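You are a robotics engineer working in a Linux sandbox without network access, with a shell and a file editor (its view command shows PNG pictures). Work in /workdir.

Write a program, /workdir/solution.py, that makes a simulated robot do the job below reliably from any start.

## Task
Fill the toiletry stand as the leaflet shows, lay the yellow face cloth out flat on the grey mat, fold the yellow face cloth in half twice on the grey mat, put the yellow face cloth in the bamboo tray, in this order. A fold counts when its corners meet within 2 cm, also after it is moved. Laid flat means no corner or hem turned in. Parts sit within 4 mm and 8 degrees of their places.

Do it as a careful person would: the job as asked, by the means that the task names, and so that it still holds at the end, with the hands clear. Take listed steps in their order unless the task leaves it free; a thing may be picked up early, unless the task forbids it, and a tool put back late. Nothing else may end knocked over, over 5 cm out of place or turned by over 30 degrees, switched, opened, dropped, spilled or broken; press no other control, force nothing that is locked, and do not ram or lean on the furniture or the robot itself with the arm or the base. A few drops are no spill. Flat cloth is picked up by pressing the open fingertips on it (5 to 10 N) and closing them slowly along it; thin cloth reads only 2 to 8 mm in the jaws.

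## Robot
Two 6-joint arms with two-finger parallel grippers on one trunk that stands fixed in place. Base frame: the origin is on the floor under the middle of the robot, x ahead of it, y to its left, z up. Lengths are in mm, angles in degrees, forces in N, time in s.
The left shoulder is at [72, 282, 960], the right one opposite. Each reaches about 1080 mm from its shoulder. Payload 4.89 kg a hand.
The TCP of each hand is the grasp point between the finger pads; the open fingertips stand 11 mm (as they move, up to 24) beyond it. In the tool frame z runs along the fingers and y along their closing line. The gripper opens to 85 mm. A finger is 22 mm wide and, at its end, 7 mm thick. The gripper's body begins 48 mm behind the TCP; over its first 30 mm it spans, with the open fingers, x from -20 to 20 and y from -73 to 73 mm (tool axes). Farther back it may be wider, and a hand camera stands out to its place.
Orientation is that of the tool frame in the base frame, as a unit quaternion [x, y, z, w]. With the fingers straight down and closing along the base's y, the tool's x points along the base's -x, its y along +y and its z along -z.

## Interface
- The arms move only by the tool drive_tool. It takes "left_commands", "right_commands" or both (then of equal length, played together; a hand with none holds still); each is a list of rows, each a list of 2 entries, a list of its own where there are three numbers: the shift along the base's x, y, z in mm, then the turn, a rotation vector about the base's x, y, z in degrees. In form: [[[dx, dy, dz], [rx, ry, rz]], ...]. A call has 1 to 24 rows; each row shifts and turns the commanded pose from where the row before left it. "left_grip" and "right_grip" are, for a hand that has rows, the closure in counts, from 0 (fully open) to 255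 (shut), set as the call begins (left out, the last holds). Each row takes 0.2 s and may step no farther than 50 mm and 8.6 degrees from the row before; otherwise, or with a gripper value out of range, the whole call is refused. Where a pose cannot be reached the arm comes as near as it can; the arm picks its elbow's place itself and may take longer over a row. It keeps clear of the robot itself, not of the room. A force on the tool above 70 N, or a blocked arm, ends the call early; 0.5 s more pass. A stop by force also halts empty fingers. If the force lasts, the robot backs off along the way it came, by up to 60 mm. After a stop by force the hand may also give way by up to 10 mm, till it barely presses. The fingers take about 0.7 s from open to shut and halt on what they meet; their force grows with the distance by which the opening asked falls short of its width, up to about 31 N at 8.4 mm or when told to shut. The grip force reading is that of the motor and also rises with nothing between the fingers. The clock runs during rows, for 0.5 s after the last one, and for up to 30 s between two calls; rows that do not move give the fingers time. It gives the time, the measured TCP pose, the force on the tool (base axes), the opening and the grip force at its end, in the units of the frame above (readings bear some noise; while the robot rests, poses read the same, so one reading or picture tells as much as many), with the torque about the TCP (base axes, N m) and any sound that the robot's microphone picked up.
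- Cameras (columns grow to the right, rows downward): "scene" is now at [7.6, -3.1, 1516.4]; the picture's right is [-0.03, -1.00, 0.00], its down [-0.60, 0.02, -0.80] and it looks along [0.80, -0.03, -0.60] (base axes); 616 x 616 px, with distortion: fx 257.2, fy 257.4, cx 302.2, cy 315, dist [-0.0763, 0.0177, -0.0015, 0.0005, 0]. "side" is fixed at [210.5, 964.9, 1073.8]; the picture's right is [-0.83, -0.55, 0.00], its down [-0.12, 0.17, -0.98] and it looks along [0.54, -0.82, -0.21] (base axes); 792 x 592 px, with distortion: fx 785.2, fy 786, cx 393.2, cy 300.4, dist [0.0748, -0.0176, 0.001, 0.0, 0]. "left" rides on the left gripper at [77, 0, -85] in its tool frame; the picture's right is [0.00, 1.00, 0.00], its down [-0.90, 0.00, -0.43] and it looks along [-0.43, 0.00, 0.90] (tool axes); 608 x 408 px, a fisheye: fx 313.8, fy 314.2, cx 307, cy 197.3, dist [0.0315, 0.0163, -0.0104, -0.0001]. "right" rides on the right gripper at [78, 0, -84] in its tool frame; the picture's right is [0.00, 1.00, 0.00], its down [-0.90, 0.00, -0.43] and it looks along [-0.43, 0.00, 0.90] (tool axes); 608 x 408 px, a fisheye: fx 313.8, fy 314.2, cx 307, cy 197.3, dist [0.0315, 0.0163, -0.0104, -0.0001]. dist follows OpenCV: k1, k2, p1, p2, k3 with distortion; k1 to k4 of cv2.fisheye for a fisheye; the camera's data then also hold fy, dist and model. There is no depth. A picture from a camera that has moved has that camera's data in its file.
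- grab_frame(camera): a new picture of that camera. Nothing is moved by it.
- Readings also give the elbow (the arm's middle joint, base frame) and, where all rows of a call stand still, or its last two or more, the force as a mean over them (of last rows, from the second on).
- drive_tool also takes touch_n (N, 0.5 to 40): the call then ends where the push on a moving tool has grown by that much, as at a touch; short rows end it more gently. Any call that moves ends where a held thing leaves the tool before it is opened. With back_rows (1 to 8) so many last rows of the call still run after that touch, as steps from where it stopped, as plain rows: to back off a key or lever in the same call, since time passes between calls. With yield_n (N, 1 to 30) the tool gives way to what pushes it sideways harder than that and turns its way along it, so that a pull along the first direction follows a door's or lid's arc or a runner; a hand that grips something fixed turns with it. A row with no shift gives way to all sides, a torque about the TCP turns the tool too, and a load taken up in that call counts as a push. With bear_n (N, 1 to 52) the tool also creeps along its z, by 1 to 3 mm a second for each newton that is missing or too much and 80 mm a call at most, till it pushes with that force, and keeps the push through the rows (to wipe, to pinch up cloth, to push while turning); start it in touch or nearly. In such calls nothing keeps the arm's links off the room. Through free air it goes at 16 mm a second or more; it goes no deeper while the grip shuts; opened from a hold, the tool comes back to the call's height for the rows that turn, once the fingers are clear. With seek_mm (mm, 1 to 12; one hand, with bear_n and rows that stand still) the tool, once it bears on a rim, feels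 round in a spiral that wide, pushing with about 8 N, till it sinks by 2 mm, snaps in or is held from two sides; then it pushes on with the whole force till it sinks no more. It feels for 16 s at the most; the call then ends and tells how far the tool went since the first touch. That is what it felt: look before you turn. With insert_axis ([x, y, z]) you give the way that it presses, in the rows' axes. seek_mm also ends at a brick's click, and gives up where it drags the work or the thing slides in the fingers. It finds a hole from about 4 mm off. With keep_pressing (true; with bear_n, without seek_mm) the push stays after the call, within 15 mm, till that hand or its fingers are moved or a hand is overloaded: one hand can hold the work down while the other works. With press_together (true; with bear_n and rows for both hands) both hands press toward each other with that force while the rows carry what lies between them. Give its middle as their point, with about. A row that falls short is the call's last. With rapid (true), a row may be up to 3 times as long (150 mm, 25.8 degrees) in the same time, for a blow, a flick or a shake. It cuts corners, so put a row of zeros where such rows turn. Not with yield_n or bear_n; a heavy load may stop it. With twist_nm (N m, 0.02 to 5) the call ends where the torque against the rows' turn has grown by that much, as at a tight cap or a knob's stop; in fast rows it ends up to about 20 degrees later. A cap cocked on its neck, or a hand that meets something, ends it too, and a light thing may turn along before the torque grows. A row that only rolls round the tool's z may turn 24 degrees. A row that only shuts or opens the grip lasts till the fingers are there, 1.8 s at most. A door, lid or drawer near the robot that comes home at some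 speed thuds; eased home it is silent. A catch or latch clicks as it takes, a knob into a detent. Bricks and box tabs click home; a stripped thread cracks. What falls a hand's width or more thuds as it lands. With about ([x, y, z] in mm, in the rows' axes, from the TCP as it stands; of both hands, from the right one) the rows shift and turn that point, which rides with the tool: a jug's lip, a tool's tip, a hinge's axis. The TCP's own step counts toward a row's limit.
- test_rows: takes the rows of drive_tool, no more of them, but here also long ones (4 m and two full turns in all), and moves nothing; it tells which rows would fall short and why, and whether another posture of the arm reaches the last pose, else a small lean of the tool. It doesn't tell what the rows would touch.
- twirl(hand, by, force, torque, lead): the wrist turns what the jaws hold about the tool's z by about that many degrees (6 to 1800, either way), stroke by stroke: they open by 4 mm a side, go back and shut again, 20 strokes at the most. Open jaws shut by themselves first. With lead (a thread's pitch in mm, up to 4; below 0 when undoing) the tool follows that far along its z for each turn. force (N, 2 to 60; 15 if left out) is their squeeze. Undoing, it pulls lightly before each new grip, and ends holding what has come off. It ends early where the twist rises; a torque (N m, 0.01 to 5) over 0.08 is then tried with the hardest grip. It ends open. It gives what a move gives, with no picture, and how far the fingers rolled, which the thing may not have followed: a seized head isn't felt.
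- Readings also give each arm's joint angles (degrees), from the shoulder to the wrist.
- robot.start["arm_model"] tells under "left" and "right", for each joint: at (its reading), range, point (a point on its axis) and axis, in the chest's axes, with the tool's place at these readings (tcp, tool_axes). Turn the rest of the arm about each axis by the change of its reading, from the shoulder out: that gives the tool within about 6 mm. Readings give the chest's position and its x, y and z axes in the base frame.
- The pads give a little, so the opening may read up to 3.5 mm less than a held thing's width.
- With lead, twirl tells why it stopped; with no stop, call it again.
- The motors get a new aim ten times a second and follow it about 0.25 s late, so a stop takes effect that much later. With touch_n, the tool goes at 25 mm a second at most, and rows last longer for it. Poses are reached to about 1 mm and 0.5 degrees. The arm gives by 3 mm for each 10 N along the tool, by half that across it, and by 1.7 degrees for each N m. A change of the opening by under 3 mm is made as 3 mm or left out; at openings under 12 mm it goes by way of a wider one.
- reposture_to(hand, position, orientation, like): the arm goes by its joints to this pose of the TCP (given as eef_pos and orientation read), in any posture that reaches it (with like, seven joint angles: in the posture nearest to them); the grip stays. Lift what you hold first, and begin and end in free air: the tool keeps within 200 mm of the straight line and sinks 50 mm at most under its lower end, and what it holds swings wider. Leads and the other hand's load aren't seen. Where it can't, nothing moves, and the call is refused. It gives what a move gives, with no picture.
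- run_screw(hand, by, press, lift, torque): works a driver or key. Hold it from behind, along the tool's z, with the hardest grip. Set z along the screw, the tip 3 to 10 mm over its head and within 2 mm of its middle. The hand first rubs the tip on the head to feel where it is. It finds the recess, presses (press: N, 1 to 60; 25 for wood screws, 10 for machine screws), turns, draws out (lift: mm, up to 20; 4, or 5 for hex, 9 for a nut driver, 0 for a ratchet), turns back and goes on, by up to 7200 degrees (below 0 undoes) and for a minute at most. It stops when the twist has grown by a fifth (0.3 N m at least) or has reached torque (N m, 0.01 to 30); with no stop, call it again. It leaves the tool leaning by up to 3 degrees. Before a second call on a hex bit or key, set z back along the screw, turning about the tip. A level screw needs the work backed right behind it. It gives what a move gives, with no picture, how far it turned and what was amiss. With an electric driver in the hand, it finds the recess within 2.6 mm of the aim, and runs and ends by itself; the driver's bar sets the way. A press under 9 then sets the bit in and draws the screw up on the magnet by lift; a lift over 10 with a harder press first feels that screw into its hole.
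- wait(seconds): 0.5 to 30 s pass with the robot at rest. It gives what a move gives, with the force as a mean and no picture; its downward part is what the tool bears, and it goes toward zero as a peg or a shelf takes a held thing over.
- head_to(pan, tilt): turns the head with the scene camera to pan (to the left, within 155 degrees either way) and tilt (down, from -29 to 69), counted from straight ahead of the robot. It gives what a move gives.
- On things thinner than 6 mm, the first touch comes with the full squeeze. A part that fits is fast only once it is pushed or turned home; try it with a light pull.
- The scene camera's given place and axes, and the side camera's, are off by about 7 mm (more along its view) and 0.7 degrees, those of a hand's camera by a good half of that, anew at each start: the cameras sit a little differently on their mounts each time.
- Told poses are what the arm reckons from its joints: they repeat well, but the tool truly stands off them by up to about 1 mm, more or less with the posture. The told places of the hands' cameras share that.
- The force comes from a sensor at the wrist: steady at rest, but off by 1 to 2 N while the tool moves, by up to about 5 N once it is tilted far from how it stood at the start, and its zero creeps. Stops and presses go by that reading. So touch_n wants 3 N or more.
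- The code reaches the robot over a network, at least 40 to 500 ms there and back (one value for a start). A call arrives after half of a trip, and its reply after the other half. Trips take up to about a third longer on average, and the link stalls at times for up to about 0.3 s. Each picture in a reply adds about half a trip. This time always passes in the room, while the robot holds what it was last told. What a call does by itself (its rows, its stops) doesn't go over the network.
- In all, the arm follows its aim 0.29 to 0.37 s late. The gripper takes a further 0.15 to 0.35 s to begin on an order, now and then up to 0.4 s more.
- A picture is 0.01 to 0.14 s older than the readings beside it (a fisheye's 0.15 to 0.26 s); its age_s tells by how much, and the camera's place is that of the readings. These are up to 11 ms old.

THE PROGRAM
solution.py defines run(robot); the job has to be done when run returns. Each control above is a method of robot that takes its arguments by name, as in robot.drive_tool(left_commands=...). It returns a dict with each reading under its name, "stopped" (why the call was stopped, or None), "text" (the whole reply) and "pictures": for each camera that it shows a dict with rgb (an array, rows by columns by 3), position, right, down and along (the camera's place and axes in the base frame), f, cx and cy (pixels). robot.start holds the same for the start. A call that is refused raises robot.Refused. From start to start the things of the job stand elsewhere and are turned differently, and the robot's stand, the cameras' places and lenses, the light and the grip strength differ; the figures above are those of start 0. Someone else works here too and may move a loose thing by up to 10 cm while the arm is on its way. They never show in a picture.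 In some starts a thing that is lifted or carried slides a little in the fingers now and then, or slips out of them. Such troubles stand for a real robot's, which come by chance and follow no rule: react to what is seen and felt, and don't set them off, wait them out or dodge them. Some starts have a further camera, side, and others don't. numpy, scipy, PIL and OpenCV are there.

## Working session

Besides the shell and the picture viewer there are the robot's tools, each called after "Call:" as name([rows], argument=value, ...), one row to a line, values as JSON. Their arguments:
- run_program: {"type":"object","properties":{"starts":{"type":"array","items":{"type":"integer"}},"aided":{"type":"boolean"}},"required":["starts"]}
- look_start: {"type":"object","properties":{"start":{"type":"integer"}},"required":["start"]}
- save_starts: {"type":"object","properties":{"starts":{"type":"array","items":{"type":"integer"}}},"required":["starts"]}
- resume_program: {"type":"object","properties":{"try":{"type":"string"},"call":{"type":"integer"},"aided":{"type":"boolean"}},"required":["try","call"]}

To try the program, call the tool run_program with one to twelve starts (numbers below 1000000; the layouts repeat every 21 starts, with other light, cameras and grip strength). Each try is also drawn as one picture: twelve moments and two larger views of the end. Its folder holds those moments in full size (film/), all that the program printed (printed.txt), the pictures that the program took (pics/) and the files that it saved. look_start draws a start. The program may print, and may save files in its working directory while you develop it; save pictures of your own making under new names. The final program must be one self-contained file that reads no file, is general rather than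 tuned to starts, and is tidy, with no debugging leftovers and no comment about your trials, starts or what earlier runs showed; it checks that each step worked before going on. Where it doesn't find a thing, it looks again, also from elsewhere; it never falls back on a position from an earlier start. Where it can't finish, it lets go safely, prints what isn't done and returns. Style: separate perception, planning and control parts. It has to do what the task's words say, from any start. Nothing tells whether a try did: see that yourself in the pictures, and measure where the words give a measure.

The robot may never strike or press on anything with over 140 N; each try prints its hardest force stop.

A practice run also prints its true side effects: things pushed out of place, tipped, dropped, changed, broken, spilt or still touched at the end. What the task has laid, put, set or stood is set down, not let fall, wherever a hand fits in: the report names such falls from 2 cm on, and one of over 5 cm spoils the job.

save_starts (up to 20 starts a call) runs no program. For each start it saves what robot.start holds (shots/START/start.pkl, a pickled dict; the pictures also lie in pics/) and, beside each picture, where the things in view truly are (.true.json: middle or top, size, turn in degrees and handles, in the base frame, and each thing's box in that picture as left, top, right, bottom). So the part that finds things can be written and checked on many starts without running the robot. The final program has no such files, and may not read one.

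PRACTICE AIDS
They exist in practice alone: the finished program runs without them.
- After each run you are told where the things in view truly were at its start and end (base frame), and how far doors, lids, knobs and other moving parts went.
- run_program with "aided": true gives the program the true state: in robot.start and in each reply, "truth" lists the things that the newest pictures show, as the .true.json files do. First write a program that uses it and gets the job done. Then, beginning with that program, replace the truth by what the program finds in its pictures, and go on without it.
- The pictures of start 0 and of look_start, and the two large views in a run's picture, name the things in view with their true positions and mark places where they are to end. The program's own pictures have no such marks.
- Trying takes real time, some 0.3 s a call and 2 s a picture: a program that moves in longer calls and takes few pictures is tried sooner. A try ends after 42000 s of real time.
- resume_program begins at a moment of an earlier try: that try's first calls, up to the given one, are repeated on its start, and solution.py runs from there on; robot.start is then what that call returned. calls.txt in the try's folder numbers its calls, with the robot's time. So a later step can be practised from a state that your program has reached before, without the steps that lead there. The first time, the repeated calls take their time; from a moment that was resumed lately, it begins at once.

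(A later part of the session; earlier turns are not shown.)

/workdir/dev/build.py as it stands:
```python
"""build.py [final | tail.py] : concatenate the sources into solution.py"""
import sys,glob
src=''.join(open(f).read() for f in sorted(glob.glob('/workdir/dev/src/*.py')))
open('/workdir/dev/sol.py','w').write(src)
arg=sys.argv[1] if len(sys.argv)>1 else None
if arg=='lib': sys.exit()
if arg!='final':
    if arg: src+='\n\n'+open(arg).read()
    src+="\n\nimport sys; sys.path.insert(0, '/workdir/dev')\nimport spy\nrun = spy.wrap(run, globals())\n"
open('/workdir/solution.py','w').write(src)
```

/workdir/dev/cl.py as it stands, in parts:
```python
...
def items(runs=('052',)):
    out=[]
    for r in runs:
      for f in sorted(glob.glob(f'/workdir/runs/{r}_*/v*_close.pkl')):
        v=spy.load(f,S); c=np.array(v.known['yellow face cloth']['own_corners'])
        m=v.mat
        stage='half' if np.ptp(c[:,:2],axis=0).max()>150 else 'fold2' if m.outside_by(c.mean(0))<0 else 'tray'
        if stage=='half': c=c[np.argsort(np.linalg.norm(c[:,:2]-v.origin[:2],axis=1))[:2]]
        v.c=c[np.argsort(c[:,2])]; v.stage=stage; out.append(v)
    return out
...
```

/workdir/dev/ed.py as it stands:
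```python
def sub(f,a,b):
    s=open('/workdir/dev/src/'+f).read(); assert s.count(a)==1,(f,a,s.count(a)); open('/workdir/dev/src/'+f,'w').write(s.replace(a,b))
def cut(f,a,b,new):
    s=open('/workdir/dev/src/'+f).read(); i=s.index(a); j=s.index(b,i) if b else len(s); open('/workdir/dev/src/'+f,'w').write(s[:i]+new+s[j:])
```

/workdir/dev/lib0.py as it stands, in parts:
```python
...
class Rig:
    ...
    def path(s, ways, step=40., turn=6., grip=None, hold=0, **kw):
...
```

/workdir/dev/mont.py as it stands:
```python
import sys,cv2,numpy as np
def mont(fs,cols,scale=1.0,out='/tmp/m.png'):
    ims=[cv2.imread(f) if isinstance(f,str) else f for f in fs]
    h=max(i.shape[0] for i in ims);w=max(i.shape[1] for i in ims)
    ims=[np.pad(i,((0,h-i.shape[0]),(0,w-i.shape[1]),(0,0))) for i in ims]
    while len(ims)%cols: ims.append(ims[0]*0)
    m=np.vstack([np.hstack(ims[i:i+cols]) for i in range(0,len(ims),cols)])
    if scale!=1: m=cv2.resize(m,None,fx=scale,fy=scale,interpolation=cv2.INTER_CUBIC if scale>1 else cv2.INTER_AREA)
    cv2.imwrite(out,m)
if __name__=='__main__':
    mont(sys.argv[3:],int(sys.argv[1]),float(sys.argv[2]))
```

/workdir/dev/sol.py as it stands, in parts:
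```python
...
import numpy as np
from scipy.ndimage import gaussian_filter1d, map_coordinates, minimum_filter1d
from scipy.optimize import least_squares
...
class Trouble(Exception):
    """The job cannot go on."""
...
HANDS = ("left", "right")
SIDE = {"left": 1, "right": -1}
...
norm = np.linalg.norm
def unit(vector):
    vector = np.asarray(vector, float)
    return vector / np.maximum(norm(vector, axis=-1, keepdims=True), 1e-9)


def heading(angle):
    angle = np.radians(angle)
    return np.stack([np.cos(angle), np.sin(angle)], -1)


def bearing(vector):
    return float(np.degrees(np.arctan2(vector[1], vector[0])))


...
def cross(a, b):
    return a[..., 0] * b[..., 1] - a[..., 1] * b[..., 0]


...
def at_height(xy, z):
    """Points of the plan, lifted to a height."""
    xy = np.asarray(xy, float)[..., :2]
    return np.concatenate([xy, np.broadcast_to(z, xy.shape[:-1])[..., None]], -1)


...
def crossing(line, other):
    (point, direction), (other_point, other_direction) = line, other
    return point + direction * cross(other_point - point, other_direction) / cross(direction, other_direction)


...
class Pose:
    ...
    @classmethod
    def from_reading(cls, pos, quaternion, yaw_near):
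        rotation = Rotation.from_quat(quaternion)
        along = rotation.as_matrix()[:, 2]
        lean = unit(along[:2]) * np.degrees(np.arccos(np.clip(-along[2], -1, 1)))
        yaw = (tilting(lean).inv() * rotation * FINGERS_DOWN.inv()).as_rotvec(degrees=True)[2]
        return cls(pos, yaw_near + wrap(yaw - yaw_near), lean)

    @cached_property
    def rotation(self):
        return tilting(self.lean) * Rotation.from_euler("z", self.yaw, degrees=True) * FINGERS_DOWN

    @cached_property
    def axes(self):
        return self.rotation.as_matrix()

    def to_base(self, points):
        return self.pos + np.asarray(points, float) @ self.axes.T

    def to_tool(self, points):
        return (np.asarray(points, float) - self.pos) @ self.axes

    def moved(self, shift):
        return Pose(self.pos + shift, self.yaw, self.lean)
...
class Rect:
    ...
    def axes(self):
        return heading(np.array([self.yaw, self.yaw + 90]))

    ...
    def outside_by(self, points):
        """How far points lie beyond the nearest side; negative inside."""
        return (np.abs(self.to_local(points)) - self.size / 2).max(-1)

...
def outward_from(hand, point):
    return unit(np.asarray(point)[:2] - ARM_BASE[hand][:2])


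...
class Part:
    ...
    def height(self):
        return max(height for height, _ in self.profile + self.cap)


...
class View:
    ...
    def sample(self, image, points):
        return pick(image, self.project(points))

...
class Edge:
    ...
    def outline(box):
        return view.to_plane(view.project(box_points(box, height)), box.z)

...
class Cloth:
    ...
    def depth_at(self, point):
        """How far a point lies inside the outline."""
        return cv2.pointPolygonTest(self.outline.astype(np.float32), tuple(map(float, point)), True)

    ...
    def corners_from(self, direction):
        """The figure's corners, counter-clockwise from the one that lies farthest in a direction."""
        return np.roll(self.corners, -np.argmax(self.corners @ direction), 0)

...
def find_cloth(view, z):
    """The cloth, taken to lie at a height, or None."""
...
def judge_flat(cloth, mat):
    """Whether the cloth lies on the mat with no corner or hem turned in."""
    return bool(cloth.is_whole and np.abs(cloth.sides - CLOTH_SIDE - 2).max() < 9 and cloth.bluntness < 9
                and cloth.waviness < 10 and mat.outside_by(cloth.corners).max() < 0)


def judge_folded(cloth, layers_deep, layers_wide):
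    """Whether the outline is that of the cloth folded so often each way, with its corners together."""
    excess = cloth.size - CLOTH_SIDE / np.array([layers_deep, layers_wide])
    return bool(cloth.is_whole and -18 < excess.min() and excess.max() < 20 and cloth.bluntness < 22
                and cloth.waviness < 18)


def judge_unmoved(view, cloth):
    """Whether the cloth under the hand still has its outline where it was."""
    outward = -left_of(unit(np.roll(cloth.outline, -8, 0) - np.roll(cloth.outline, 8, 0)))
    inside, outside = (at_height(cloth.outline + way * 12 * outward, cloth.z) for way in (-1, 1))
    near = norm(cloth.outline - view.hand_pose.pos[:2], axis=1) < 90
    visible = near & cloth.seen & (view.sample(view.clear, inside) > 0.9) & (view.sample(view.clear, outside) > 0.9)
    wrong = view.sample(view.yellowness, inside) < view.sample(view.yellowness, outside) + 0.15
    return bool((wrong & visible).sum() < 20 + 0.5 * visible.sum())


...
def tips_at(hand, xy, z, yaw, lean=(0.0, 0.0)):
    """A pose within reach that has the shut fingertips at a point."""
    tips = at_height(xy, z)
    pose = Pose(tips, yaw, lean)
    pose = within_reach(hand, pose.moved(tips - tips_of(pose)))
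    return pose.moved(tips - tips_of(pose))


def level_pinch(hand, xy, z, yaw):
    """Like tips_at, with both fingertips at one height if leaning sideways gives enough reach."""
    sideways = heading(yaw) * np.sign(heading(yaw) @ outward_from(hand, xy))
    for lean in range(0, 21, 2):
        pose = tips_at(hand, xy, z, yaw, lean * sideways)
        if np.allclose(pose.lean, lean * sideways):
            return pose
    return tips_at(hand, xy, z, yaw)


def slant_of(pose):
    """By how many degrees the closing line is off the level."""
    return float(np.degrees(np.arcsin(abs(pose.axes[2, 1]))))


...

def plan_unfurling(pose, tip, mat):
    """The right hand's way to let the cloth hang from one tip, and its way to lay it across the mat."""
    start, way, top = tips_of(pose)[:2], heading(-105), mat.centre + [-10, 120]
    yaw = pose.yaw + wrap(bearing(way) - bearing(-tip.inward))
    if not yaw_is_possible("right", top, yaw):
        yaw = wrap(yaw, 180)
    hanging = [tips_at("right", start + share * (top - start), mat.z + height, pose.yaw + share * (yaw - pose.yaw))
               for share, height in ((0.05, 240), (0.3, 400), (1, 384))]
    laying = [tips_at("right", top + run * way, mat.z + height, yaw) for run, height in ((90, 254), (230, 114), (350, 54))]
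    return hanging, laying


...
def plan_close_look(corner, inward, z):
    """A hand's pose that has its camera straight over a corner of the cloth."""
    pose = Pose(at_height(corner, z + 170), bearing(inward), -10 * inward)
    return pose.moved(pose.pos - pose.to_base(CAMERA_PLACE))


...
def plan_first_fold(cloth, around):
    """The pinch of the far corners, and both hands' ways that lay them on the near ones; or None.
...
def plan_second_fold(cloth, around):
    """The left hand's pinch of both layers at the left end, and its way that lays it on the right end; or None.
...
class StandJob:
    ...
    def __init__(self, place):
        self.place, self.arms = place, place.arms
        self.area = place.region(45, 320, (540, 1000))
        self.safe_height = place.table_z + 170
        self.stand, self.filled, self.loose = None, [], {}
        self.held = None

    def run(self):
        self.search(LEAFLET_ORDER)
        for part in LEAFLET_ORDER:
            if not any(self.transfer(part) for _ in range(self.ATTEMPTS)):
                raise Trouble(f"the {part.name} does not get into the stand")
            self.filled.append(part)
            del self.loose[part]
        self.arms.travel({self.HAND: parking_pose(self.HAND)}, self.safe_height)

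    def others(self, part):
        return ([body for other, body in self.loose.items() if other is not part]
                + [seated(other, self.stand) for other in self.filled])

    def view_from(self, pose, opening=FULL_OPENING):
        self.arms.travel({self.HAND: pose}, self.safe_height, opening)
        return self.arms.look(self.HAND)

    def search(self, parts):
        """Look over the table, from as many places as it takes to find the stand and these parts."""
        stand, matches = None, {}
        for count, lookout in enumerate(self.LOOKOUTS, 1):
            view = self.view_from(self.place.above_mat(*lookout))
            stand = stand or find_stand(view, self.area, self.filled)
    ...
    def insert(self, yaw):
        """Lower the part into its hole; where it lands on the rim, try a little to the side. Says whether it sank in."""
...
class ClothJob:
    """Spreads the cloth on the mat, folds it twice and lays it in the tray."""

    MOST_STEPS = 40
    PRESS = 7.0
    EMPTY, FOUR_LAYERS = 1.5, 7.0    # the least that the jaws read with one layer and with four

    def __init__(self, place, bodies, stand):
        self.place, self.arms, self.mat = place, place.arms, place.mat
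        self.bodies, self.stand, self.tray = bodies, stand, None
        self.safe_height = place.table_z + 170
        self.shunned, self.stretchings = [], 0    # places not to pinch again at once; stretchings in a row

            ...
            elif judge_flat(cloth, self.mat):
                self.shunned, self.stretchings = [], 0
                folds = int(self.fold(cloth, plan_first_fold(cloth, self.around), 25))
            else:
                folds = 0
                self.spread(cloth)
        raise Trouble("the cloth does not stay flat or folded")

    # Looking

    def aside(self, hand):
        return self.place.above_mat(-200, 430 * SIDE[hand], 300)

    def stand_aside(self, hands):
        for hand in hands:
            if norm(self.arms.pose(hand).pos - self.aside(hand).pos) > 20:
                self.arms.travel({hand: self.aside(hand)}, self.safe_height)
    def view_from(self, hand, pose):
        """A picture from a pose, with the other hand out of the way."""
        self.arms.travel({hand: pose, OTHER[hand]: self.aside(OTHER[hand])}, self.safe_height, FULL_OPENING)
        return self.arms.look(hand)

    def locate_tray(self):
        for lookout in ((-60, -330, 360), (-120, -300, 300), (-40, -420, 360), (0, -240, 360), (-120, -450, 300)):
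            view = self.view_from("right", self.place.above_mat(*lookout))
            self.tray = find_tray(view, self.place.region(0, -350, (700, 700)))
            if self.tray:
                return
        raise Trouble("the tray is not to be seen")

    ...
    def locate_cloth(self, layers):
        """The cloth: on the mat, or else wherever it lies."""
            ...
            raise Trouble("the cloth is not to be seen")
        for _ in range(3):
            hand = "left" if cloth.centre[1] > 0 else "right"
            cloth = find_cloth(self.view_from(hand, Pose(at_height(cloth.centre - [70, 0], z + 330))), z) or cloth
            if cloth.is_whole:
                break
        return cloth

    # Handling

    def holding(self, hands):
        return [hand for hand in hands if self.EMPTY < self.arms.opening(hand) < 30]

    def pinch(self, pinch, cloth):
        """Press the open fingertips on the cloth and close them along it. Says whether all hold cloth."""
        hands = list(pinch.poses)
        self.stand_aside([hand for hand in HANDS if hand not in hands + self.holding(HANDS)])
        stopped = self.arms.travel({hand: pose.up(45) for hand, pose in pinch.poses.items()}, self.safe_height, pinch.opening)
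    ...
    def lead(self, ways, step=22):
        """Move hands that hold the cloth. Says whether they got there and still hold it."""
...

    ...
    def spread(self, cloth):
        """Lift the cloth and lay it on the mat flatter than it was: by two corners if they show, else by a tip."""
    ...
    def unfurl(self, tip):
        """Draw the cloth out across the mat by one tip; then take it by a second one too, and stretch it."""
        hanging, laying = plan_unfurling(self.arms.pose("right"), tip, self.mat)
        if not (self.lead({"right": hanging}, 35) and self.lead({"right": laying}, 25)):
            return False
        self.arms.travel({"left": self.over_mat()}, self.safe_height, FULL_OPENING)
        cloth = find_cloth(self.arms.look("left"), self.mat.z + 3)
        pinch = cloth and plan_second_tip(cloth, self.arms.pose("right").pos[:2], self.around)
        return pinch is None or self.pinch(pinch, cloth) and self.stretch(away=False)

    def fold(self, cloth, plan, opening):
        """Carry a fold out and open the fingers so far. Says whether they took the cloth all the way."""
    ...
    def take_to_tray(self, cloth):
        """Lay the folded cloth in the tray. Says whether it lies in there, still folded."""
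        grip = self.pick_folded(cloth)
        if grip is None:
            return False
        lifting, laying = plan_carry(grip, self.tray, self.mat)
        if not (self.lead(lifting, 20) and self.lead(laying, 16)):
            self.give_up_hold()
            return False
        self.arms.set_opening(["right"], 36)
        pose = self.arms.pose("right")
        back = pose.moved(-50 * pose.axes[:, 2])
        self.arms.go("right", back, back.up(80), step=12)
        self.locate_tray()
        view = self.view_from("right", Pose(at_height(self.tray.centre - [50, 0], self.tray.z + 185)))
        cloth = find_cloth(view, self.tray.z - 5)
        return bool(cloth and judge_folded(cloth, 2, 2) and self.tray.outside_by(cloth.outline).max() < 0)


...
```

```bash
cd /workdir/dev; python3 - <<'E'
from ed import *
sub('10_base.py','gaussian_filter1d, map_coordinates, minimum_filter1d','gaussian_filter1d, map_coordinates, maximum_filter1d, minimum_filter1d')
sub('24_cloth.py','''    @cached_property
    def tips(self):
        before, after = (np.roll(self.outline, shift, 0) - self.outline for shift in (22, -22))
        angles = np.degrees(np.arctan2(cross(after, before), (before * after).sum(1))) % 360
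        peaks = (angles < 150) & (angles == minimum_filter1d(angles, 31, mode="wrap"))
        tips = []
        for i in np.flatnonzero(peaks & minimum_filter1d(self.seen, 41, mode="wrap")):
''','''    def bends(self, legs, bluntest):
        """The indices where the outline turns outward most sharply, measured over legs of a length."""
        before, after = (np.roll(self.outline, shift, 0) - self.outline for shift in (legs, -legs))
        angles = np.degrees(np.arctan2(cross(after, before), (before * after).sum(1))) % 360
        peaks = (angles < bluntest) & (angles == minimum_filter1d(angles, round(1.4 * legs), mode="wrap"))
        return np.flatnonzero(peaks & minimum_filter1d(self.seen, 2 * legs - 3, mode="wrap"))

    @cached_property
    def tips(self):
        tips = []
        for i in self.bends(22, 150):
''')
s=open('src/26_judge.py').read()
i=s.index('def judge_unmoved')
s=s[:i]+'''def find_top_edge(view, corner, along, inward, z):
    """The line on which the uppermost layer ends near a corner: the innermost straight step from shade to light."""
    depths, slopes, run = np.arange(-15, 40, 0.5), np.arange(-0.24, 0.25, 0.04), np.arange(15.0, 55.0)
    across = depths[:, None, None] + slopes[:, None] * (run - run.mean())
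    probes = at_height(corner + across[..., None] * inward + run[:, None] * along, z)
    tone = np.log(view.sample(view.lightness, probes) + 6)
    steps = np.percentile(tone[3:] - tone[:-3], 30, axis=2)
    strongest = steps.max(1)
    peaks = np.flatnonzero((strongest > 0.03) & (strongest == maximum_filter1d(strongest, 7)))
    i = peaks[-1] if len(peaks) else strongest.argmax()
    return corner + depths[i:i + 4].mean() * inward + run.mean() * along, unit(along + slopes[steps[i].argmax()] * inward)


def find_corner_gap(view, corner, inward, z):
    """How far apart the layers end at a corner of the folded cloth. The uppermost layer's corner counts,
    and all those that stand out of the outline."""
    cloth = find_cloth(view, z)
    if cloth is None or abs(cloth.depth_at(corner)) > 25:
        return np.inf
    sides = heading(bearing(inward) + np.array([-45, 45]))
    top = crossing(find_top_edge(view, corner, *sides, z), find_top_edge(view, corner, *sides[::-1], z))
    near = np.flatnonzero(norm(cloth.outline - corner, axis=1) < 50)
    outermost = near[(cloth.outline[near] @ inward).argmin()]
    ends = np.vstack([top, cloth.outline[outermost], cloth.outline[np.intersect1d(cloth.bends(5, 140), near)]])
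    return float(norm(ends[:, None] - ends, axis=2).max())


'''+s[i:]
open('src/26_judge.py','w').write(s)
sub('32_plan_cloth.py','at_height(corner, z + 170)','at_height(corner, z + 155)')
sub('32_plan_cloth.py','''    """Like tips_at, with both fingertips at one height if leaning sideways gives enough reach."""
    sideways = heading(yaw) * np.sign(heading(yaw) @ outward_from(hand, xy))
    for lean in range(0, 21, 2):
        pose = tips_at(hand, xy, z, yaw, lean * sideways)
        if np.allclose(pose.lean, lean * sideways):
            return pose
    return tips_at(hand, xy, z, yaw)
''','''    """Like tips_at, but it leans sideways first to gain reach, which leaves both fingertips at one height."""
    sideways = heading(yaw) * np.sign(heading(yaw) @ outward_from(hand, xy))
    poses = [tips_at(hand, xy, z, yaw, lean * sideways) for lean in range(0, 19, 2)]
    return min(poses, key=lambda pose: slant_of(pose) + norm(pose.lean) / 10)
''')
sub('32_plan_cloth.py','def plan_unfurling(pose, tip, mat):','def plan_unfurling(pose, tip, mat, tray):')
sub('32_plan_cloth.py','''    laying = [tips_at("right", top + run * way, mat.z + height, yaw) for run, height in ((90, 254), (230, 114), (350, 54))]
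''','''    end = 350 - np.clip(20 - tray.outside_by(top + 350 * way), 0, 60)
    laying = [tips_at("right", top + run * way, mat.z + height, yaw) for run, height in ((90, 254), (230, 114), (end, 54))]
''')
sub('32_plan_cloth.py','and its way to lay it across the mat."""','and its way to lay it across the mat,\n    which ends short of the tray."""')
sub('54_cloth.py','tip, self.mat)\n        if not (self.lead({"right": hanging}','tip, self.mat, self.tray)\n        if not (self.lead({"right": hanging}')
cut('54_cloth.py','    def run(self):','    # Looking','''    def run(self):
        """Look at the cloth and do the step that is due, till it lies folded in the tray."""
        self.locate_tray()
        folds = 0
        for step in range(self.MOST_STEPS):
            self.allowed_gap = np.interp(step, [0, self.MOST_STEPS / 2], self.ALLOWED_GAPS)
            cloth = self.locate_cloth(layers=2 ** folds)
            if folds == 2 and self.is_folded_twice(cloth, -self.mat.axes.sum(0)):
                if self.take_to_tray(cloth):
                    return
                folds = 0
            elif folds and self.is_folded_once(cloth):
                folds = 1 + self.fold(cloth, plan_second_fold(cloth, self.around), 30)
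            elif judge_flat(cloth, self.mat):
                self.shunned, self.stretchings = [], 0
                folds = int(self.fold(cloth, plan_first_fold(cloth, self.around), 25))
            else:
                folds = 0
                self.spread(cloth)
        raise Trouble("the cloth does not stay flat or folded")

''')
sub('54_cloth.py','''    MOST_STEPS = 40
''','''    MOST_STEPS = 80
    ALLOWED_GAPS = (17.0, 20.0)      # between a fold's corners as the camera shows them: at first, and at the most
''')
sub('54_cloth.py','''        self.safe_height = place.table_z + 170
''','''        self.safe_height, self.allowed_gap = place.table_z + 170, self.ALLOWED_GAPS[0]
''')
sub('54_cloth.py','''    # Handling
''','''    def gap_at(self, hand, cloth, direction):
        """How far apart the layers end at the corner that lies farthest in a direction, seen from close above."""
        corner, after, _, before = cloth.corners_from(direction)
        inward = unit(unit(after - corner) + unit(before - corner))
        return find_corner_gap(self.view_from(hand, plan_close_look(corner, inward, cloth.z)), corner, inward, cloth.z)

    def is_folded_once(self, cloth):
        return judge_folded(cloth, 2, 1) and all(
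            self.gap_at(hand, cloth, [-1, SIDE[hand]] @ self.mat.axes) <= self.ALLOWED_GAPS[1] for hand in HANDS)

    def is_folded_twice(self, cloth, toward_loose_corner):
        return judge_folded(cloth, 2, 2) and self.gap_at("right", cloth, toward_loose_corner) <= self.allowed_gap

    # Handling
''')
sub('54_cloth.py','''        return bool(cloth and judge_folded(cloth, 2, 2) and self.tray.outside_by(cloth.outline).max() < 0)
''','''        return bool(cloth and self.tray.outside_by(cloth.outline).max() < 0 and self.is_folded_twice(cloth, -pose.lean))
''')
E
python3 build.py lib; python3 - <<'E'
import sys; sys.path.insert(0,'/workdir/dev')
from sol import *
import cl
for hand,xy in (('right',(968,-128)),('left',(968,128)),('right',(918,-27)),('left',(918,27)),('right',(918,-128)),('right',(985,-128))):
    p=level_pinch(hand,np.array(xy,float),752,90); print(hand,xy,p.lean.round(1),round(slant_of(p),1))
out={}
for v in cl.items(['052']):
    inward=heading(v.hand_pose.yaw+({'left':-45,'right':45}[v.hand] if v.stage=='half' else 0)); z=v.mat.z+{'half':8,'fold2':18,'tray':18}[v.stage]
    out.setdefault(v.stage+v.hand*(v.stage=='half'),[]).append((norm(v.c[:,None,:2]-v.c[:,:2],axis=2).max(),find_corner_gap(v,v.origin[:2],inward,z)))
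for k,A in out.items():
    A=np.array(A); e=A[:,1]-A[:,0]; print('  ',k,'med %.1f mad %.1f'%(np.median(e),1.48*np.median(np.abs(e-np.median(e)))),' '.join('%.0f/%.0f'%(t,s) for t,s in sorted(A.tolist()) if max(s,t)>16))
E
```

```text
right (968, -128) [ 3.1 19. ] 3.0
left (968, 128) [  3.1 -19. ] 3.0
right (918, -27) [ 0.1 14. ] 0.1
left (918, 27) [  0.1 -14. ] 0.1
right (918, -128) [0. 0.] 0.0
right (985, -128) [ 7.1 20.2] 6.9
   halfleft med 0.6 mad 1.9 15/16 16/21 18/22 18/20 18/20 19/20 19/20 20/23 21/23 22/24 23/24 24/26 28/30 31/33 44/44
   halfright med -3.5 mad 4.4 17/16
   fold2 med -1.2 mad 2.1 14/17 16/16 16/17 17/17 17/18 17/16 17/17 18/18 18/17 21/19 22/21 37/36
   tray med 0.8 mad 2.1 14/16 15/17 16/18 16/14 16/17 17/12 18/19 18/22 19/23 19/20 19/22 20/16 20/22 20/26 21/21 21/22 21/22 21/21 21/22 21/20 23/25 42/45
```

```bash
cd /workdir/dev; sed -i "s/v\*_close.pkl/v*_[cg][la][op][s_][ea]*.pkl/" cl.py; python3 build.py; cat res.py; cat stages.py | head -50
```

```text
"""res.py run : short result of each try"""
import sys,glob,re,ast,numpy as np,collections
for d in sorted(glob.glob('/workdir/runs/%03d_*'%int(sys.argv[1]))):
    try: L=open(d+'/log.txt').read().splitlines()
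    except: print(d,'no log'); continue
    t=[l for l in L if ' t=' in l][-1].split(' t=')[1].split()[0]
    C=[l for l in L if l.startswith('      C')]
    c=np.array(ast.literal_eval(C[-1][8:C[-1].rindex(']')+1])); D=c[:,None]-c[None]; b=c[c[:,2].argmin()]
    n=lambda k:sum(k in l for l in L)
    print(d[18:],'t',t,'takes',n('look left take'),'pairs',n('> plan_stretching')//2,'unf',n('> plan_unfurling'),'f1',n('> plan_first_fold'),'f2',n('> plan_second_fold'),'slides',n('look right pick_folded'),'carry',n('> plan_carry'),'xy %.0f 3d %.0f'%(np.linalg.norm(D[...,:2],axis=2).max(),np.linalg.norm(D,axis=2).max()),(c[np.argsort(c[:,2])][1:]-b).tolist(),[l[:110] for l in L if re.match('Stopped|Done|.*Error',l)])
"""stages.py run : true corner offsets (cloth frame) and perceived sizes after each stage"""
import sys,glob,numpy as np,re,ast
M={}
for r in sys.argv[1:]:
  for d in sorted(glob.glob('/workdir/runs/%03d_*'%int(r))):
    L=open(d+'/log.txt').read().splitlines(); out=[]; c=None; last=None; order=None; stage='fold2'
    for i,l in enumerate(L):
        if l.startswith('      C'): c=np.array(eval(l[8:l.rindex(']')+1]))
        if '> plan_second_fold' in l: order=None; stage='fold2'
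        if '> plan_push' in l or '> plan_slide' in l: stage='push'
        if '> plan_carry' in l: stage='tray'
        if '> find_cloth Cloth([' in l: last=(re.sub(r'\s+',' ',l[l.index('(')+1:l.index(' whole')]),c,np.array(ast.literal_eval(l[l.index('[['):l.rindex(']]')+2]),float))
        m=re.search(r'> (judge_folded|judge_flat) (\w+)',l)
        if m and last and (m[2]=='True' or m[1]=='judge_folded'):
            s,q,K=last; last=None
            if m[1]=='judge_flat': out.append(f'flat {s} z{(q[:,2]-746).tolist()}')
            elif np.ptp(q[:,:2],axis=0).max()>150:
                P=q[np.argsort(-q[:,1])]; o=[np.diff(p[np.argsort(p[:,2])],axis=0)[0].tolist() for p in (P[:2],P[2:])]; out.append(f'half {m[2][0]} {s} {o}'); M.setdefault('half',[]).append(o)
            else:
                if order is None: order=np.argsort(q[:,2])
                b=q[order].astype(float); D=q[:,None]-q[None]; K=np.roll(K,-np.linalg.norm(K-q[:,:2].mean(0),axis=1).argmin(),0); u=K[2]-K[0]; a=np.arctan2(u[1],u[0])-np.pi/4
                o=b[1:]-b[0]; o[:,:2]=o[:,:2]@np.array([[np.cos(a),-np.sin(a)],[np.sin(a),np.cos(a)]]); xy=np.linalg.norm(D[...,:2],axis=2).max()
                out.append(f'{stage:5s} {m[2][0]} {s} {o.round().astype(int).tolist()} xy{xy:.0f}')
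                if xy<35: M.setdefault(stage,[]).append(o)
    if out: print(d[14:]); print('\n'.join('  '+o.replace(', ',',') for o in out))
for k,v in M.items(): print(k,len(v),'mean',np.mean(v,0).round(1).tolist(),'sd',np.std(v,0).round(1).tolist())
```

Call:
run_program(starts=[57,60,61,62,64,72,77,79,66,78,80,75], aided=true)

```text
start 57: the program ran to its end; ended at 1924 s after 815 calls; force stops 0; side effects: none; picture: runs/070_start57/film.png
truly, at the start (base frame, mm): toiletry stand middle [873.0, 244.0, 751.0], turned -90.0 degrees; footed soap dish middle [758.0, 502.0, 756.0], turned 142.0 degrees; shampoo bottle middle [910.0, 487.0, 782.0], turned 56.0 degrees; shower gel bottle middle [682.0, 381.0, 782.0], turned -19.0 degrees; lotion bottle middle [677.0, 554.0, 782.0], turned -95.0 degrees; tooth mug middle [906.0, 370.0, 777.0], turned 147.0 degrees; round guest soap middle [779.0, 353.0, 750.0], turned -93.0 degrees; yellow face cloth middle [1048.0, -373.0, 759.0], its own corners [[1128.0, -300.0, 743.0], [1085.0, -432.0, 743.0], [1044.0, -479.0, 743.0], [950.0, -271.0, 748.0]], 36% lying open; grey mat top [835.0, 0.0, 743.0], turned -90.0 degrees; bamboo tray top [767.0, -359.0, 746.0], turned -81.0 degrees; bamboo tray middle [767.0, -359.0, 753.0], turned -81.0 degrees
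truly, at the end (base frame, mm): toiletry stand middle [873.0, 244.0, 751.0], turned -90.0 degrees; footed soap dish middle [759.0, 244.0, 762.0], turned 121.0 degrees; shampoo bottle middle [824.0, 245.0, 788.0], turned 38.0 degrees; shower gel bottle middle [878.0, 244.0, 788.0], turned -28.0 degrees; lotion bottle middle [932.0, 244.0, 788.0], turned -117.0 degrees; tooth mug middle [995.0, 244.0, 783.0], turned 140.0 degrees; round guest soap middle [758.0, 244.0, 782.0], turned -102.0 degrees; yellow face cloth middle [766.0, -360.0, 758.0], its own corners [[708.0, -430.0, 768.0], [712.0, -442.0, 758.0], [714.0, -437.0, 753.0], [707.0, -434.0, 749.0]], 27% lying open; grey mat top [835.0, 0.0, 743.0], turned -90.0 degrees; bamboo tray top [767.0, -359.0, 746.0], turned -81.0 degrees

start 60: the program ran to its end; ended at 561 s after 256 calls; force stops 0; side effects: none; picture: runs/070_start60/film.png
truly, at the start (base frame, mm): toiletry stand middle [781.0, 240.0, 751.0], turned -92.0 degrees; footed soap dish middle [872.0, 550.0, 756.0], turned 164.0 degrees; shampoo bottle middle [742.0, 471.0, 782.0], turned -96.0 degrees; shower gel bottle middle [821.0, 321.0, 782.0], turned 25.0 degrees; lotion bottle middle [794.0, 411.0, 782.0], turned -176.0 degrees; tooth mug middle [906.0, 384.0, 777.0], turned 86.0 degrees; round guest soap middle [708.0, 346.0, 750.0], turned 131.0 degrees; yellow face cloth middle [977.0, -346.0, 758.0], its own corners [[1054.0, -269.0, 743.0], [1008.0, -408.0, 743.0], [958.0, -449.0, 743.0], [880.0, -239.0, 748.0]], 36% lying open; grey mat top [785.0, 0.0, 743.0], turned -90.0 degrees; bamboo tray top [724.0, -328.0, 746.0], turned -94.0 degrees; bamboo tray middle [724.0, -328.0, 753.0], turned -94.0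 degrees
truly, at the end (base frame, mm): toiletry stand middle [781.0, 240.0, 751.0], turned -92.0 degrees; footed soap dish middle [666.0, 246.0, 762.0], turned 138.0 degrees; shampoo bottle middle [732.0, 243.0, 788.0], turned -115.0 degrees; shower gel bottle middle [786.0, 241.0, 788.0], turned 49.0 degrees; lotion bottle middle [840.0, 239.0, 788.0], turned 171.0 degrees; tooth mug middle [902.0, 236.0, 783.0], turned 76.0 degrees; round guest soap middle [666.0, 245.0, 782.0], turned 120.0 degrees; yellow face cloth middle [721.0, -325.0, 759.0], its own corners [[652.0, -383.0, 770.0], [649.0, -394.0, 757.0], [660.0, -396.0, 754.0], [655.0, -383.0, 749.0]], 26% lying open; grey mat top [785.0, 0.0, 743.0], turned -90.0 degrees; bamboo tray top [724.0, -328.0, 746.0], turned -94.0 degrees; bamboo tray middle [724.0, -328.0, 753.0], turned -94.0 degrees

start 61: the program ran to its end; ended at 1473 s after 589 calls; force stops 0; side effects: none; picture: runs/070_start61/film.png
truly, at the start (base frame, mm): toiletry stand middle [775.0, 260.0, 751.0], turned -89.0 degrees; footed soap dish middle [667.0, 360.0, 756.0], turned 22.0 degrees; shampoo bottle middle [966.0, 477.0, 782.0], turned -62.0 degrees; shower gel bottle middle [807.0, 360.0, 782.0], turned -14.0 degrees; lotion bottle middle [625.0, 465.0, 782.0], turned 27.0 degrees; tooth mug middle [1027.0, 393.0, 777.0], turned 39.0 degrees; round guest soap middle [815.0, 480.0, 750.0], turned 106.0 degrees; yellow face cloth middle [1031.0, -323.0, 758.0], its own corners [[1094.0, -231.0, 743.0], [1067.0, -380.0, 743.0], [1029.0, -425.0, 743.0], [923.0, -237.0, 748.0]], 34% lying open; grey mat top [785.0, 0.0, 743.0], turned -90.0 degrees; bamboo tray top [708.0, -342.0, 746.0],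 turned -82.0 degrees; bamboo tray middle [708.0, -342.0, 753.0], turned -82.0 degrees
truly, at the end (base frame, mm): toiletry stand middle [775.0, 260.0, 751.0], turned -89.0 degrees; footed soap dish middle [660.0, 257.0, 762.0], turned 12.0 degrees; shampoo bottle middle [725.0, 258.0, 788.0], turned -81.0 degrees; shower gel bottle middle [779.0, 259.0, 788.0], turned -22.0 degrees; lotion bottle middle [835.0, 260.0, 788.0], turned 10.0 degrees; tooth mug middle [896.0, 262.0, 783.0], turned 31.0 degrees; round guest soap middle [661.0, 258.0, 782.0], turned 87.0 degrees; yellow face cloth middle [711.0, -346.0, 760.0], its own corners [[644.0, -412.0, 749.0], [655.0, -417.0, 769.0], [647.0, -418.0, 759.0], [653.0, -421.0, 751.0]], 26% lying open; grey mat top [785.0, 0.0, 743.0], turned -90.0 degrees; bamboo tray top [708.0, -342.0, 746.0], turned -82.0 degrees; bamboo tray middle [708.0, -342.0, 753.0], turned -82.0 degrees

start 62: the program ran to its end; ended at 924 s after 360 calls; force stops 0; side effects: none; picture: runs/070_start62/film.png
truly, at the start (base frame, mm): toiletry stand middle [804.0, 148.0, 751.0], turned -90.0 degrees; footed soap dish middle [974.0, 314.0, 756.0], turned -1.0 degrees; shampoo bottle middle [791.0, 328.0, 782.0], turned 156.0 degrees; shower gel bottle middle [907.0, 258.0, 782.0], turned -115.0 degrees; lotion bottle middle [847.0, 447.0, 782.0], turned -177.0 degrees; tooth mug middle [657.0, 257.0, 777.0], turned -37.0 degrees; round guest soap middle [671.0, 398.0, 750.0], turned 36.0 degrees; yellow face cloth middle [1030.0, -380.0, 758.0], its own corners [[1092.0, -291.0, 743.0], [1073.0, -434.0, 743.0], [1035.0, -485.0, 743.0], [912.0, -299.0, 748.0]], 34% lying open; grey mat top [785.0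, -100.0, 743.0], turned -90.0 degrees; bamboo tray top [716.0, -412.0, 746.0], turned -97.0 degrees; bamboo tray middle [716.0, -412.0, 753.0], turned -97.0 degrees
truly, at the end (base frame, mm): toiletry stand middle [804.0, 148.0, 751.0], turned -90.0 degrees; footed soap dish middle [689.0, 149.0, 762.0], turned -17.0 degrees; shampoo bottle middle [755.0, 149.0, 788.0], turned 142.0 degrees; shower gel bottle middle [809.0, 148.0, 788.0], turned -125.0 degrees; lotion bottle middle [864.0, 148.0, 788.0], turned 162.0 degrees; tooth mug middle [925.0, 148.0, 783.0], turned -39.0 degrees; round guest soap middle [689.0, 149.0, 782.0], turned 16.0 degrees; yellow face cloth middle [710.0, -413.0, 759.0], its own corners [[644.0, -481.0, 753.0], [641.0, -469.0, 749.0], [639.0, -469.0, 772.0], [638.0, -483.0, 758.0]], 26% lying open; grey mat top [785.0, -100.0, 743.0], turned -90.0 degrees; bamboo tray top [716.0, -412.0, 746.0], turned -97.0 degrees; bamboo tray middle [716.0, -412.0, 753.0], turned -97.0 degrees

start 64: the program ran to its end; ended at 831 s after 383 calls; force stops 0; side effects: none; picture: runs/070_start64/film.png
truly, at the start (base frame, mm): toiletry stand middle [757.0, 157.0, 751.0], turned -87.0 degrees; footed soap dish middle [707.0, 274.0, 756.0], turned 126.0 degrees; shampoo bottle middle [1044.0, 295.0, 782.0], turned 138.0 degrees; shower gel bottle middle [699.0, 401.0, 782.0], turned 0.0 degrees; lotion bottle middle [876.0, 294.0, 782.0], turned -134.0 degrees; tooth mug middle [790.0, 422.0, 777.0], turned -33.0 degrees; round guest soap middle [614.0, 294.0, 750.0], turned 41.0 degrees; yellow face cloth middle [980.0, -471.0, 758.0], its own corners [[1070.0, -406.0, 743.0], [1003.0, -538.0, 743.0], [949.0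, -569.0, 743.0], [898.0, -352.0, 747.0]], 36% lying open; grey mat top [785.0, -100.0, 743.0], turned -90.0 degrees; bamboo tray top [731.0, -418.0, 746.0], turned -83.0 degrees; bamboo tray middle [731.0, -418.0, 753.0], turned -83.0 degrees
truly, at the end (base frame, mm): toiletry stand middle [757.0, 157.0, 751.0], turned -87.0 degrees; footed soap dish middle [642.0, 152.0, 762.0], turned 113.0 degrees; shampoo bottle middle [708.0, 154.0, 788.0], turned 119.0 degrees; shower gel bottle middle [763.0, 156.0, 788.0], turned -19.0 degrees; lotion bottle middle [816.0, 159.0, 788.0], turned -152.0 degrees; tooth mug middle [879.0, 162.0, 783.0], turned -51.0 degrees; round guest soap middle [642.0, 150.0, 782.0], turned 27.0 degrees; yellow face cloth middle [729.0, -414.0, 758.0], its own corners [[668.0, -483.0, 768.0], [666.0, -483.0, 751.0], [671.0, -493.0, 755.0], [671.0, -491.0, 761.0]], 27% lying open; grey mat top [785.0, -100.0, 743.0], turned -90.0 degrees; bamboo tray top [731.0, -418.0, 746.0], turned -83.0 degrees; bamboo tray middle [731.0, -418.0, 753.0], turned -83.0 degrees

start 72: the program ran to its end; ended at 565 s after 265 calls; force stops 0; side effects: none; picture: runs/070_start72/film.png
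truly, at the start (base frame, mm): toiletry stand middle [790.0, 154.0, 751.0], turned -95.0 degrees; footed soap dish middle [728.0, 443.0, 756.0], turned -119.0 degrees; shampoo bottle middle [641.0, 448.0, 782.0], turned -120.0 degrees; shower gel bottle middle [859.0, 279.0, 782.0], turned -11.0 degrees; lotion bottle middle [641.0, 253.0, 782.0], turned 53.0 degrees; tooth mug middle [933.0, 283.0, 777.0], turned -36.0 degrees; round guest soap middle [739.0, 309.0, 750.0], turned -74.0 degrees; yellow face cloth middle [1011.0, -400.0, 758.0], its own corners [[1074.0, -308.0, 743.0], [1048.0, -457.0, 744.0], [1012.0, -501.0, 743.0], [903.0, -314.0, 747.0]], 35% lying open; grey mat top [785.0, -100.0, 743.0], turned -90.0 degrees; bamboo tray top [699.0, -460.0, 746.0], turned -91.0 degrees; bamboo tray middle [699.0, -460.0, 753.0], turned -91.0 degrees
truly, at the end (base frame, mm): toiletry stand middle [790.0, 154.0, 751.0], turned -95.0 degrees; footed soap dish middle [675.0, 163.0, 762.0], turned -143.0 degrees; shampoo bottle middle [741.0, 159.0, 788.0], turned -144.0 degrees; shower gel bottle middle [795.0, 154.0, 788.0], turned -21.0 degrees; lotion bottle middle [849.0, 149.0, 788.0], turned 66.0 degrees; tooth mug middle [912.0, 144.0, 783.0], turned -46.0 degrees; round guest soap middle [676.0, 164.0, 782.0], turned -92.0 degrees; yellow face cloth middle [694.0, -461.0, 759.0], its own corners [[628.0, -521.0, 768.0], [626.0, -535.0, 760.0], [628.0, -533.0, 754.0], [629.0, -522.0, 749.0]], 27% lying open; grey mat top [785.0, -100.0, 743.0], turned -90.0 degrees; bamboo tray top [699.0, -460.0, 746.0], turned -91.0 degrees; bamboo tray middle [699.0, -460.0, 753.0], turned -91.0 degrees

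start 77: the program ran to its end; ended at 625 s after 277 calls; force stops 0; side effects: none; picture: runs/070_start77/film.png
truly, at the start (base frame, mm): toiletry stand middle [777.0, 168.0, 751.0], turned -86.0 degrees; footed soap dish middle [842.0, 299.0, 756.0], turned 88.0 degrees; shampoo bottle middle [748.0, 343.0, 782.0], turned -15.0 degrees; shower gel bottle middle [808.0, 414.0, 782.0], turned -46.0 degrees; lotion bottle middle [739.0, 440.0, 782.0], turned 87.0 degrees; tooth mug middle [679.0, 335.0, 777.0], turned 31.0 degrees; round guest soap middle [912.0, 290.0, 750.0], turned 84.0 degrees; yellow face cloth middle [1024.0, -377.0, 760.0], its own corners [[1073.0, -284.0, 743.0], [1077.0, -424.0, 743.0], [1047.0, -480.0, 743.0], [904.0, -307.0, 748.0]], 35% lying open; grey mat top [785.0, -100.0, 743.0], turned -90.0 degrees; bamboo tray top [713.0, -459.0, 746.0], turned -83.0 degrees; bamboo tray middle [713.0, -459.0, 753.0], turned -83.0 degrees
truly, at the end (base frame, mm): toiletry stand middle [786.0, 116.0, 751.0], turned -90.0 degrees; footed soap dish middle [671.0, 115.0, 762.0], turned 75.0 degrees; shampoo bottle middle [737.0, 115.0, 788.0], turned -39.0 degrees; shower gel bottle middle [791.0, 116.0, 788.0], turned -68.0 degrees; lotion bottle middle [846.0, 116.0, 788.0], turned 64.0 degrees; tooth mug middle [907.0, 116.0, 783.0], turned 20.0 degrees; round guest soap middle [671.0, 115.0, 782.0], turned 66.0 degrees; yellow face cloth middle [710.0, -457.0, 758.0], its own corners [[656.0, -526.0, 770.0], [656.0, -542.0, 760.0], [656.0, -537.0, 755.0], [654.0, -528.0, 749.0]], 27% lying open; grey mat top [785.0, -100.0, 743.0], turned -90.0 degrees; bamboo tray top [713.0, -459.0, 746.0], turned -83.0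 degrees; bamboo tray middle [713.0, -459.0, 753.0], turned -83.0 degrees

start 79: the program ran to its end; ended at 896 s after 391 calls; force stops 0; side effects: none; picture: runs/070_start79/film.png
truly, at the start (base frame, mm): toiletry stand middle [829.0, 241.0, 751.0], turned -92.0 degrees; footed soap dish middle [664.0, 357.0, 756.0], turned -79.0 degrees; shampoo bottle middle [744.0, 401.0, 782.0], turned -69.0 degrees; shower gel bottle middle [670.0, 483.0, 782.0], turned -145.0 degrees; lotion bottle middle [748.0, 334.0, 782.0], turned -99.0 degrees; tooth mug middle [940.0, 330.0, 777.0], turned -12.0 degrees; round guest soap middle [846.0, 349.0, 750.0], turned 95.0 degrees; yellow face cloth middle [996.0, -306.0, 761.0], its own corners [[1087.0, -242.0, 743.0], [1024.0, -367.0, 743.0], [983.0, -409.0, 745.0], [910.0, -193.0, 748.0]], 36% lying open; grey mat top [785.0, 0.0, 743.0], turned -90.0 degrees; bamboo tray top [723.0, -348.0, 746.0], turned -99.0 degrees; bamboo tray middle [723.0, -348.0, 753.0], turned -99.0 degrees
truly, at the end (base frame, mm): toiletry stand middle [829.0, 241.0, 751.0], turned -92.0 degrees; footed soap dish middle [715.0, 245.0, 762.0], turned -88.0 degrees; shampoo bottle middle [780.0, 243.0, 788.0], turned -82.0 degrees; shower gel bottle middle [835.0, 241.0, 788.0], turned -164.0 degrees; lotion bottle middle [888.0, 238.0, 788.0], turned -58.0 degrees; tooth mug middle [950.0, 236.0, 783.0], turned -17.0 degrees; round guest soap middle [715.0, 245.0, 782.0], turned 83.0 degrees; yellow face cloth middle [718.0, -349.0, 760.0], its own corners [[641.0, -410.0, 758.0], [642.0, -396.0, 769.0], [644.0, -407.0, 749.0], [648.0, -410.0, 754.0]], 26% lying open; grey mat top [785.0, 0.0, 743.0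], turned -90.0 degrees; bamboo tray top [723.0, -348.0, 746.0], turned -99.0 degrees; bamboo tray middle [723.0, -348.0, 753.0], turned -99.0 degrees

start 66: the program ran to its end; ended at 586 s after 268 calls; force stops 0; side effects: none; picture: runs/070_start66/film.png
truly, at the start (base frame, mm): toiletry stand middle [830.0, 259.0, 751.0], turned -92.0 degrees; footed soap dish middle [657.0, 424.0, 756.0], turned 131.0 degrees; shampoo bottle middle [660.0, 340.0, 782.0], turned -54.0 degrees; shower gel bottle middle [830.0, 439.0, 782.0], turned 71.0 degrees; lotion bottle middle [958.0, 441.0, 782.0], turned 173.0 degrees; tooth mug middle [756.0, 391.0, 777.0], turned -58.0 degrees; round guest soap middle [765.0, 519.0, 750.0], turned -3.0 degrees; yellow face cloth middle [961.0, -360.0, 758.0], its own corners [[1036.0, -285.0, 743.0], [993.0, -421.0, 745.0], [951.0, -463.0, 743.0], [859.0, -261.0, 748.0]], 36% lying open; grey mat top [785.0, 0.0, 743.0], turned -90.0 degrees; bamboo tray top [733.0, -318.0, 746.0], turned -84.0 degrees; bamboo tray middle [733.0, -318.0, 753.0], turned -84.0 degrees
truly, at the end (base frame, mm): toiletry stand middle [830.0, 259.0, 751.0], turned -92.0 degrees; footed soap dish middle [716.0, 264.0, 762.0], turned 117.0 degrees; shampoo bottle middle [781.0, 261.0, 788.0], turned -44.0 degrees; shower gel bottle middle [835.0, 259.0, 788.0], turned 58.0 degrees; lotion bottle middle [888.0, 257.0, 788.0], turned 161.0 degrees; tooth mug middle [952.0, 255.0, 783.0], turned -71.0 degrees; round guest soap middle [716.0, 263.0, 782.0], turned -27.0 degrees; yellow face cloth middle [733.0, -321.0, 759.0], its own corners [[675.0, -392.0, 771.0], [669.0, -395.0, 757.0], [678.0, -402.0, 754.0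], [670.0, -387.0, 749.0]], 27% lying open; grey mat top [785.0, 0.0, 743.0], turned -90.0 degrees; bamboo tray top [733.0, -318.0, 746.0], turned -84.0 degrees

start 78: the program ran to its end; ended at 963 s after 441 calls; force stops 0; side effects: none; picture: runs/070_start78/film.png
truly, at the start (base frame, mm): toiletry stand middle [873.0, 244.0, 751.0], turned -90.0 degrees; footed soap dish middle [757.0, 502.0, 756.0], turned 142.0 degrees; shampoo bottle middle [910.0, 487.0, 782.0], turned 56.0 degrees; shower gel bottle middle [682.0, 381.0, 782.0], turned -19.0 degrees; lotion bottle middle [677.0, 554.0, 782.0], turned -95.0 degrees; tooth mug middle [906.0, 370.0, 777.0], turned 147.0 degrees; round guest soap middle [779.0, 353.0, 750.0], turned -93.0 degrees; yellow face cloth middle [1048.0, -373.0, 759.0], its own corners [[1128.0, -299.0, 743.0], [1085.0, -432.0, 743.0], [1044.0, -479.0, 743.0], [950.0, -270.0, 748.0]], 36% lying open; grey mat top [835.0, 0.0, 743.0], turned -90.0 degrees; bamboo tray top [767.0, -359.0, 746.0], turned -81.0 degrees; bamboo tray middle [767.0, -359.0, 753.0], turned -81.0 degrees
truly, at the end (base frame, mm): toiletry stand middle [873.0, 244.0, 751.0], turned -90.0 degrees; footed soap dish middle [758.0, 244.0, 762.0], turned 116.0 degrees; shampoo bottle middle [824.0, 244.0, 788.0], turned 39.0 degrees; shower gel bottle middle [877.0, 243.0, 788.0], turned -27.0 degrees; lotion bottle middle [932.0, 243.0, 788.0], turned -118.0 degrees; tooth mug middle [994.0, 243.0, 783.0], turned 140.0 degrees; round guest soap middle [758.0, 244.0, 782.0], turned -99.0 degrees; yellow face cloth middle [766.0, -358.0, 758.0], its own corners [[707.0, -419.0, 772.0], [705.0, -435.0, 749.0], [707.0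, -434.0, 755.0], [707.0, -437.0, 771.0]], 27% lying open; grey mat top [835.0, 0.0, 743.0], turned -90.0 degrees; bamboo tray top [767.0, -359.0, 746.0], turned -81.0 degrees

start 80: the program ran to its end; ended at 1072 s after 465 calls; force stops 0; side effects: none; picture: runs/070_start80/film.png
truly, at the start (base frame, mm): toiletry stand middle [813.0, 345.0, 751.0], turned -86.0 degrees; footed soap dish middle [761.0, 461.0, 756.0], turned -29.0 degrees; shampoo bottle middle [964.0, 541.0, 782.0], turned 26.0 degrees; shower gel bottle middle [642.0, 513.0, 782.0], turned 42.0 degrees; lotion bottle middle [874.0, 561.0, 782.0], turned -125.0 degrees; tooth mug middle [944.0, 459.0, 777.0], turned 31.0 degrees; round guest soap middle [700.0, 587.0, 750.0], turned 26.0 degrees; yellow face cloth middle [995.0, -182.0, 759.0], its own corners [[1064.0, -95.0, 743.0], [1036.0, -237.0, 743.0], [998.0, -285.0, 743.0], [892.0, -87.0, 748.0]], 35% lying open; grey mat top [785.0, 100.0, 743.0], turned -90.0 degrees; bamboo tray top [729.0, -253.0, 746.0], turned -89.0 degrees; bamboo tray middle [729.0, -253.0, 753.0], turned -89.0 degrees
truly, at the end (base frame, mm): toiletry stand middle [813.0, 345.0, 751.0], turned -86.0 degrees; footed soap dish middle [697.0, 338.0, 762.0], turned -40.0 degrees; shampoo bottle middle [764.0, 342.0, 788.0], turned 12.0 degrees; shower gel bottle middle [817.0, 345.0, 788.0], turned 28.0 degrees; lotion bottle middle [870.0, 348.0, 788.0], turned -140.0 degrees; tooth mug middle [934.0, 352.0, 783.0], turned 8.0 degrees; round guest soap middle [698.0, 338.0, 782.0], turned 9.0 degrees; yellow face cloth middle [730.0, -254.0, 760.0], its own corners [[660.0, -316.0, 749.0], [667.0, -326.0, 753.0],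 [658.0, -320.0, 757.0], [667.0, -320.0, 766.0]], 26% lying open; grey mat top [785.0, 100.0, 743.0], turned -90.0 degrees; bamboo tray top [729.0, -253.0, 746.0], turned -89.0 degrees

start 75: the program ran to its end; ended at 635 s after 256 calls; force stops 0; side effects: none; picture: runs/070_start75/film.png
truly, at the start (base frame, mm): toiletry stand middle [844.0, 271.0, 751.0], turned -87.0 degrees; footed soap dish middle [622.0, 362.0, 756.0], turned -157.0 degrees; shampoo bottle middle [849.0, 511.0, 782.0], turned -83.0 degrees; shower gel bottle middle [719.0, 388.0, 782.0], turned 169.0 degrees; lotion bottle middle [787.0, 391.0, 782.0], turned -61.0 degrees; tooth mug middle [667.0, 462.0, 777.0], turned 98.0 degrees; round guest soap middle [874.0, 375.0, 750.0], turned -109.0 degrees; yellow face cloth middle [1027.0, -274.0, 758.0], its own corners [[1089.0, -184.0, 743.0], [1075.0, -328.0, 743.0], [1038.0, -378.0, 743.0], [910.0, -193.0, 748.0]], 36% lying open; grey mat top [785.0, 0.0, 743.0], turned -90.0 degrees; bamboo tray top [733.0, -352.0, 746.0], turned -93.0 degrees; bamboo tray middle [733.0, -352.0, 753.0], turned -93.0 degrees
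truly, at the end (base frame, mm): toiletry stand middle [844.0, 272.0, 751.0], turned -87.0 degrees; footed soap dish middle [730.0, 266.0, 762.0], turned -164.0 degrees; shampoo bottle middle [796.0, 269.0, 788.0], turned -101.0 degrees; shower gel bottle middle [850.0, 272.0, 788.0], turned 161.0 degrees; lotion bottle middle [903.0, 276.0, 788.0], turned -68.0 degrees; tooth mug middle [965.0, 279.0, 783.0], turned 85.0 degrees; round guest soap middle [730.0, 265.0, 782.0], turned -118.0 degrees; yellow face cloth middle [728.0, -352.0, 758.0], its own corners [[661.0, -410.0, 769.0], [657.0, -422.0, 759.0], [664.0, -422.0, 755.0], [655.0, -413.0, 749.0]], 28% lying open; grey mat top [785.0, 0.0, 743.0], turned -90.0 degrees; bamboo tray top [733.0, -352.0, 746.0], turned -93.0 degrees; bamboo tray middle [733.0, -352.0, 753.0], turned -93.0 degrees
```

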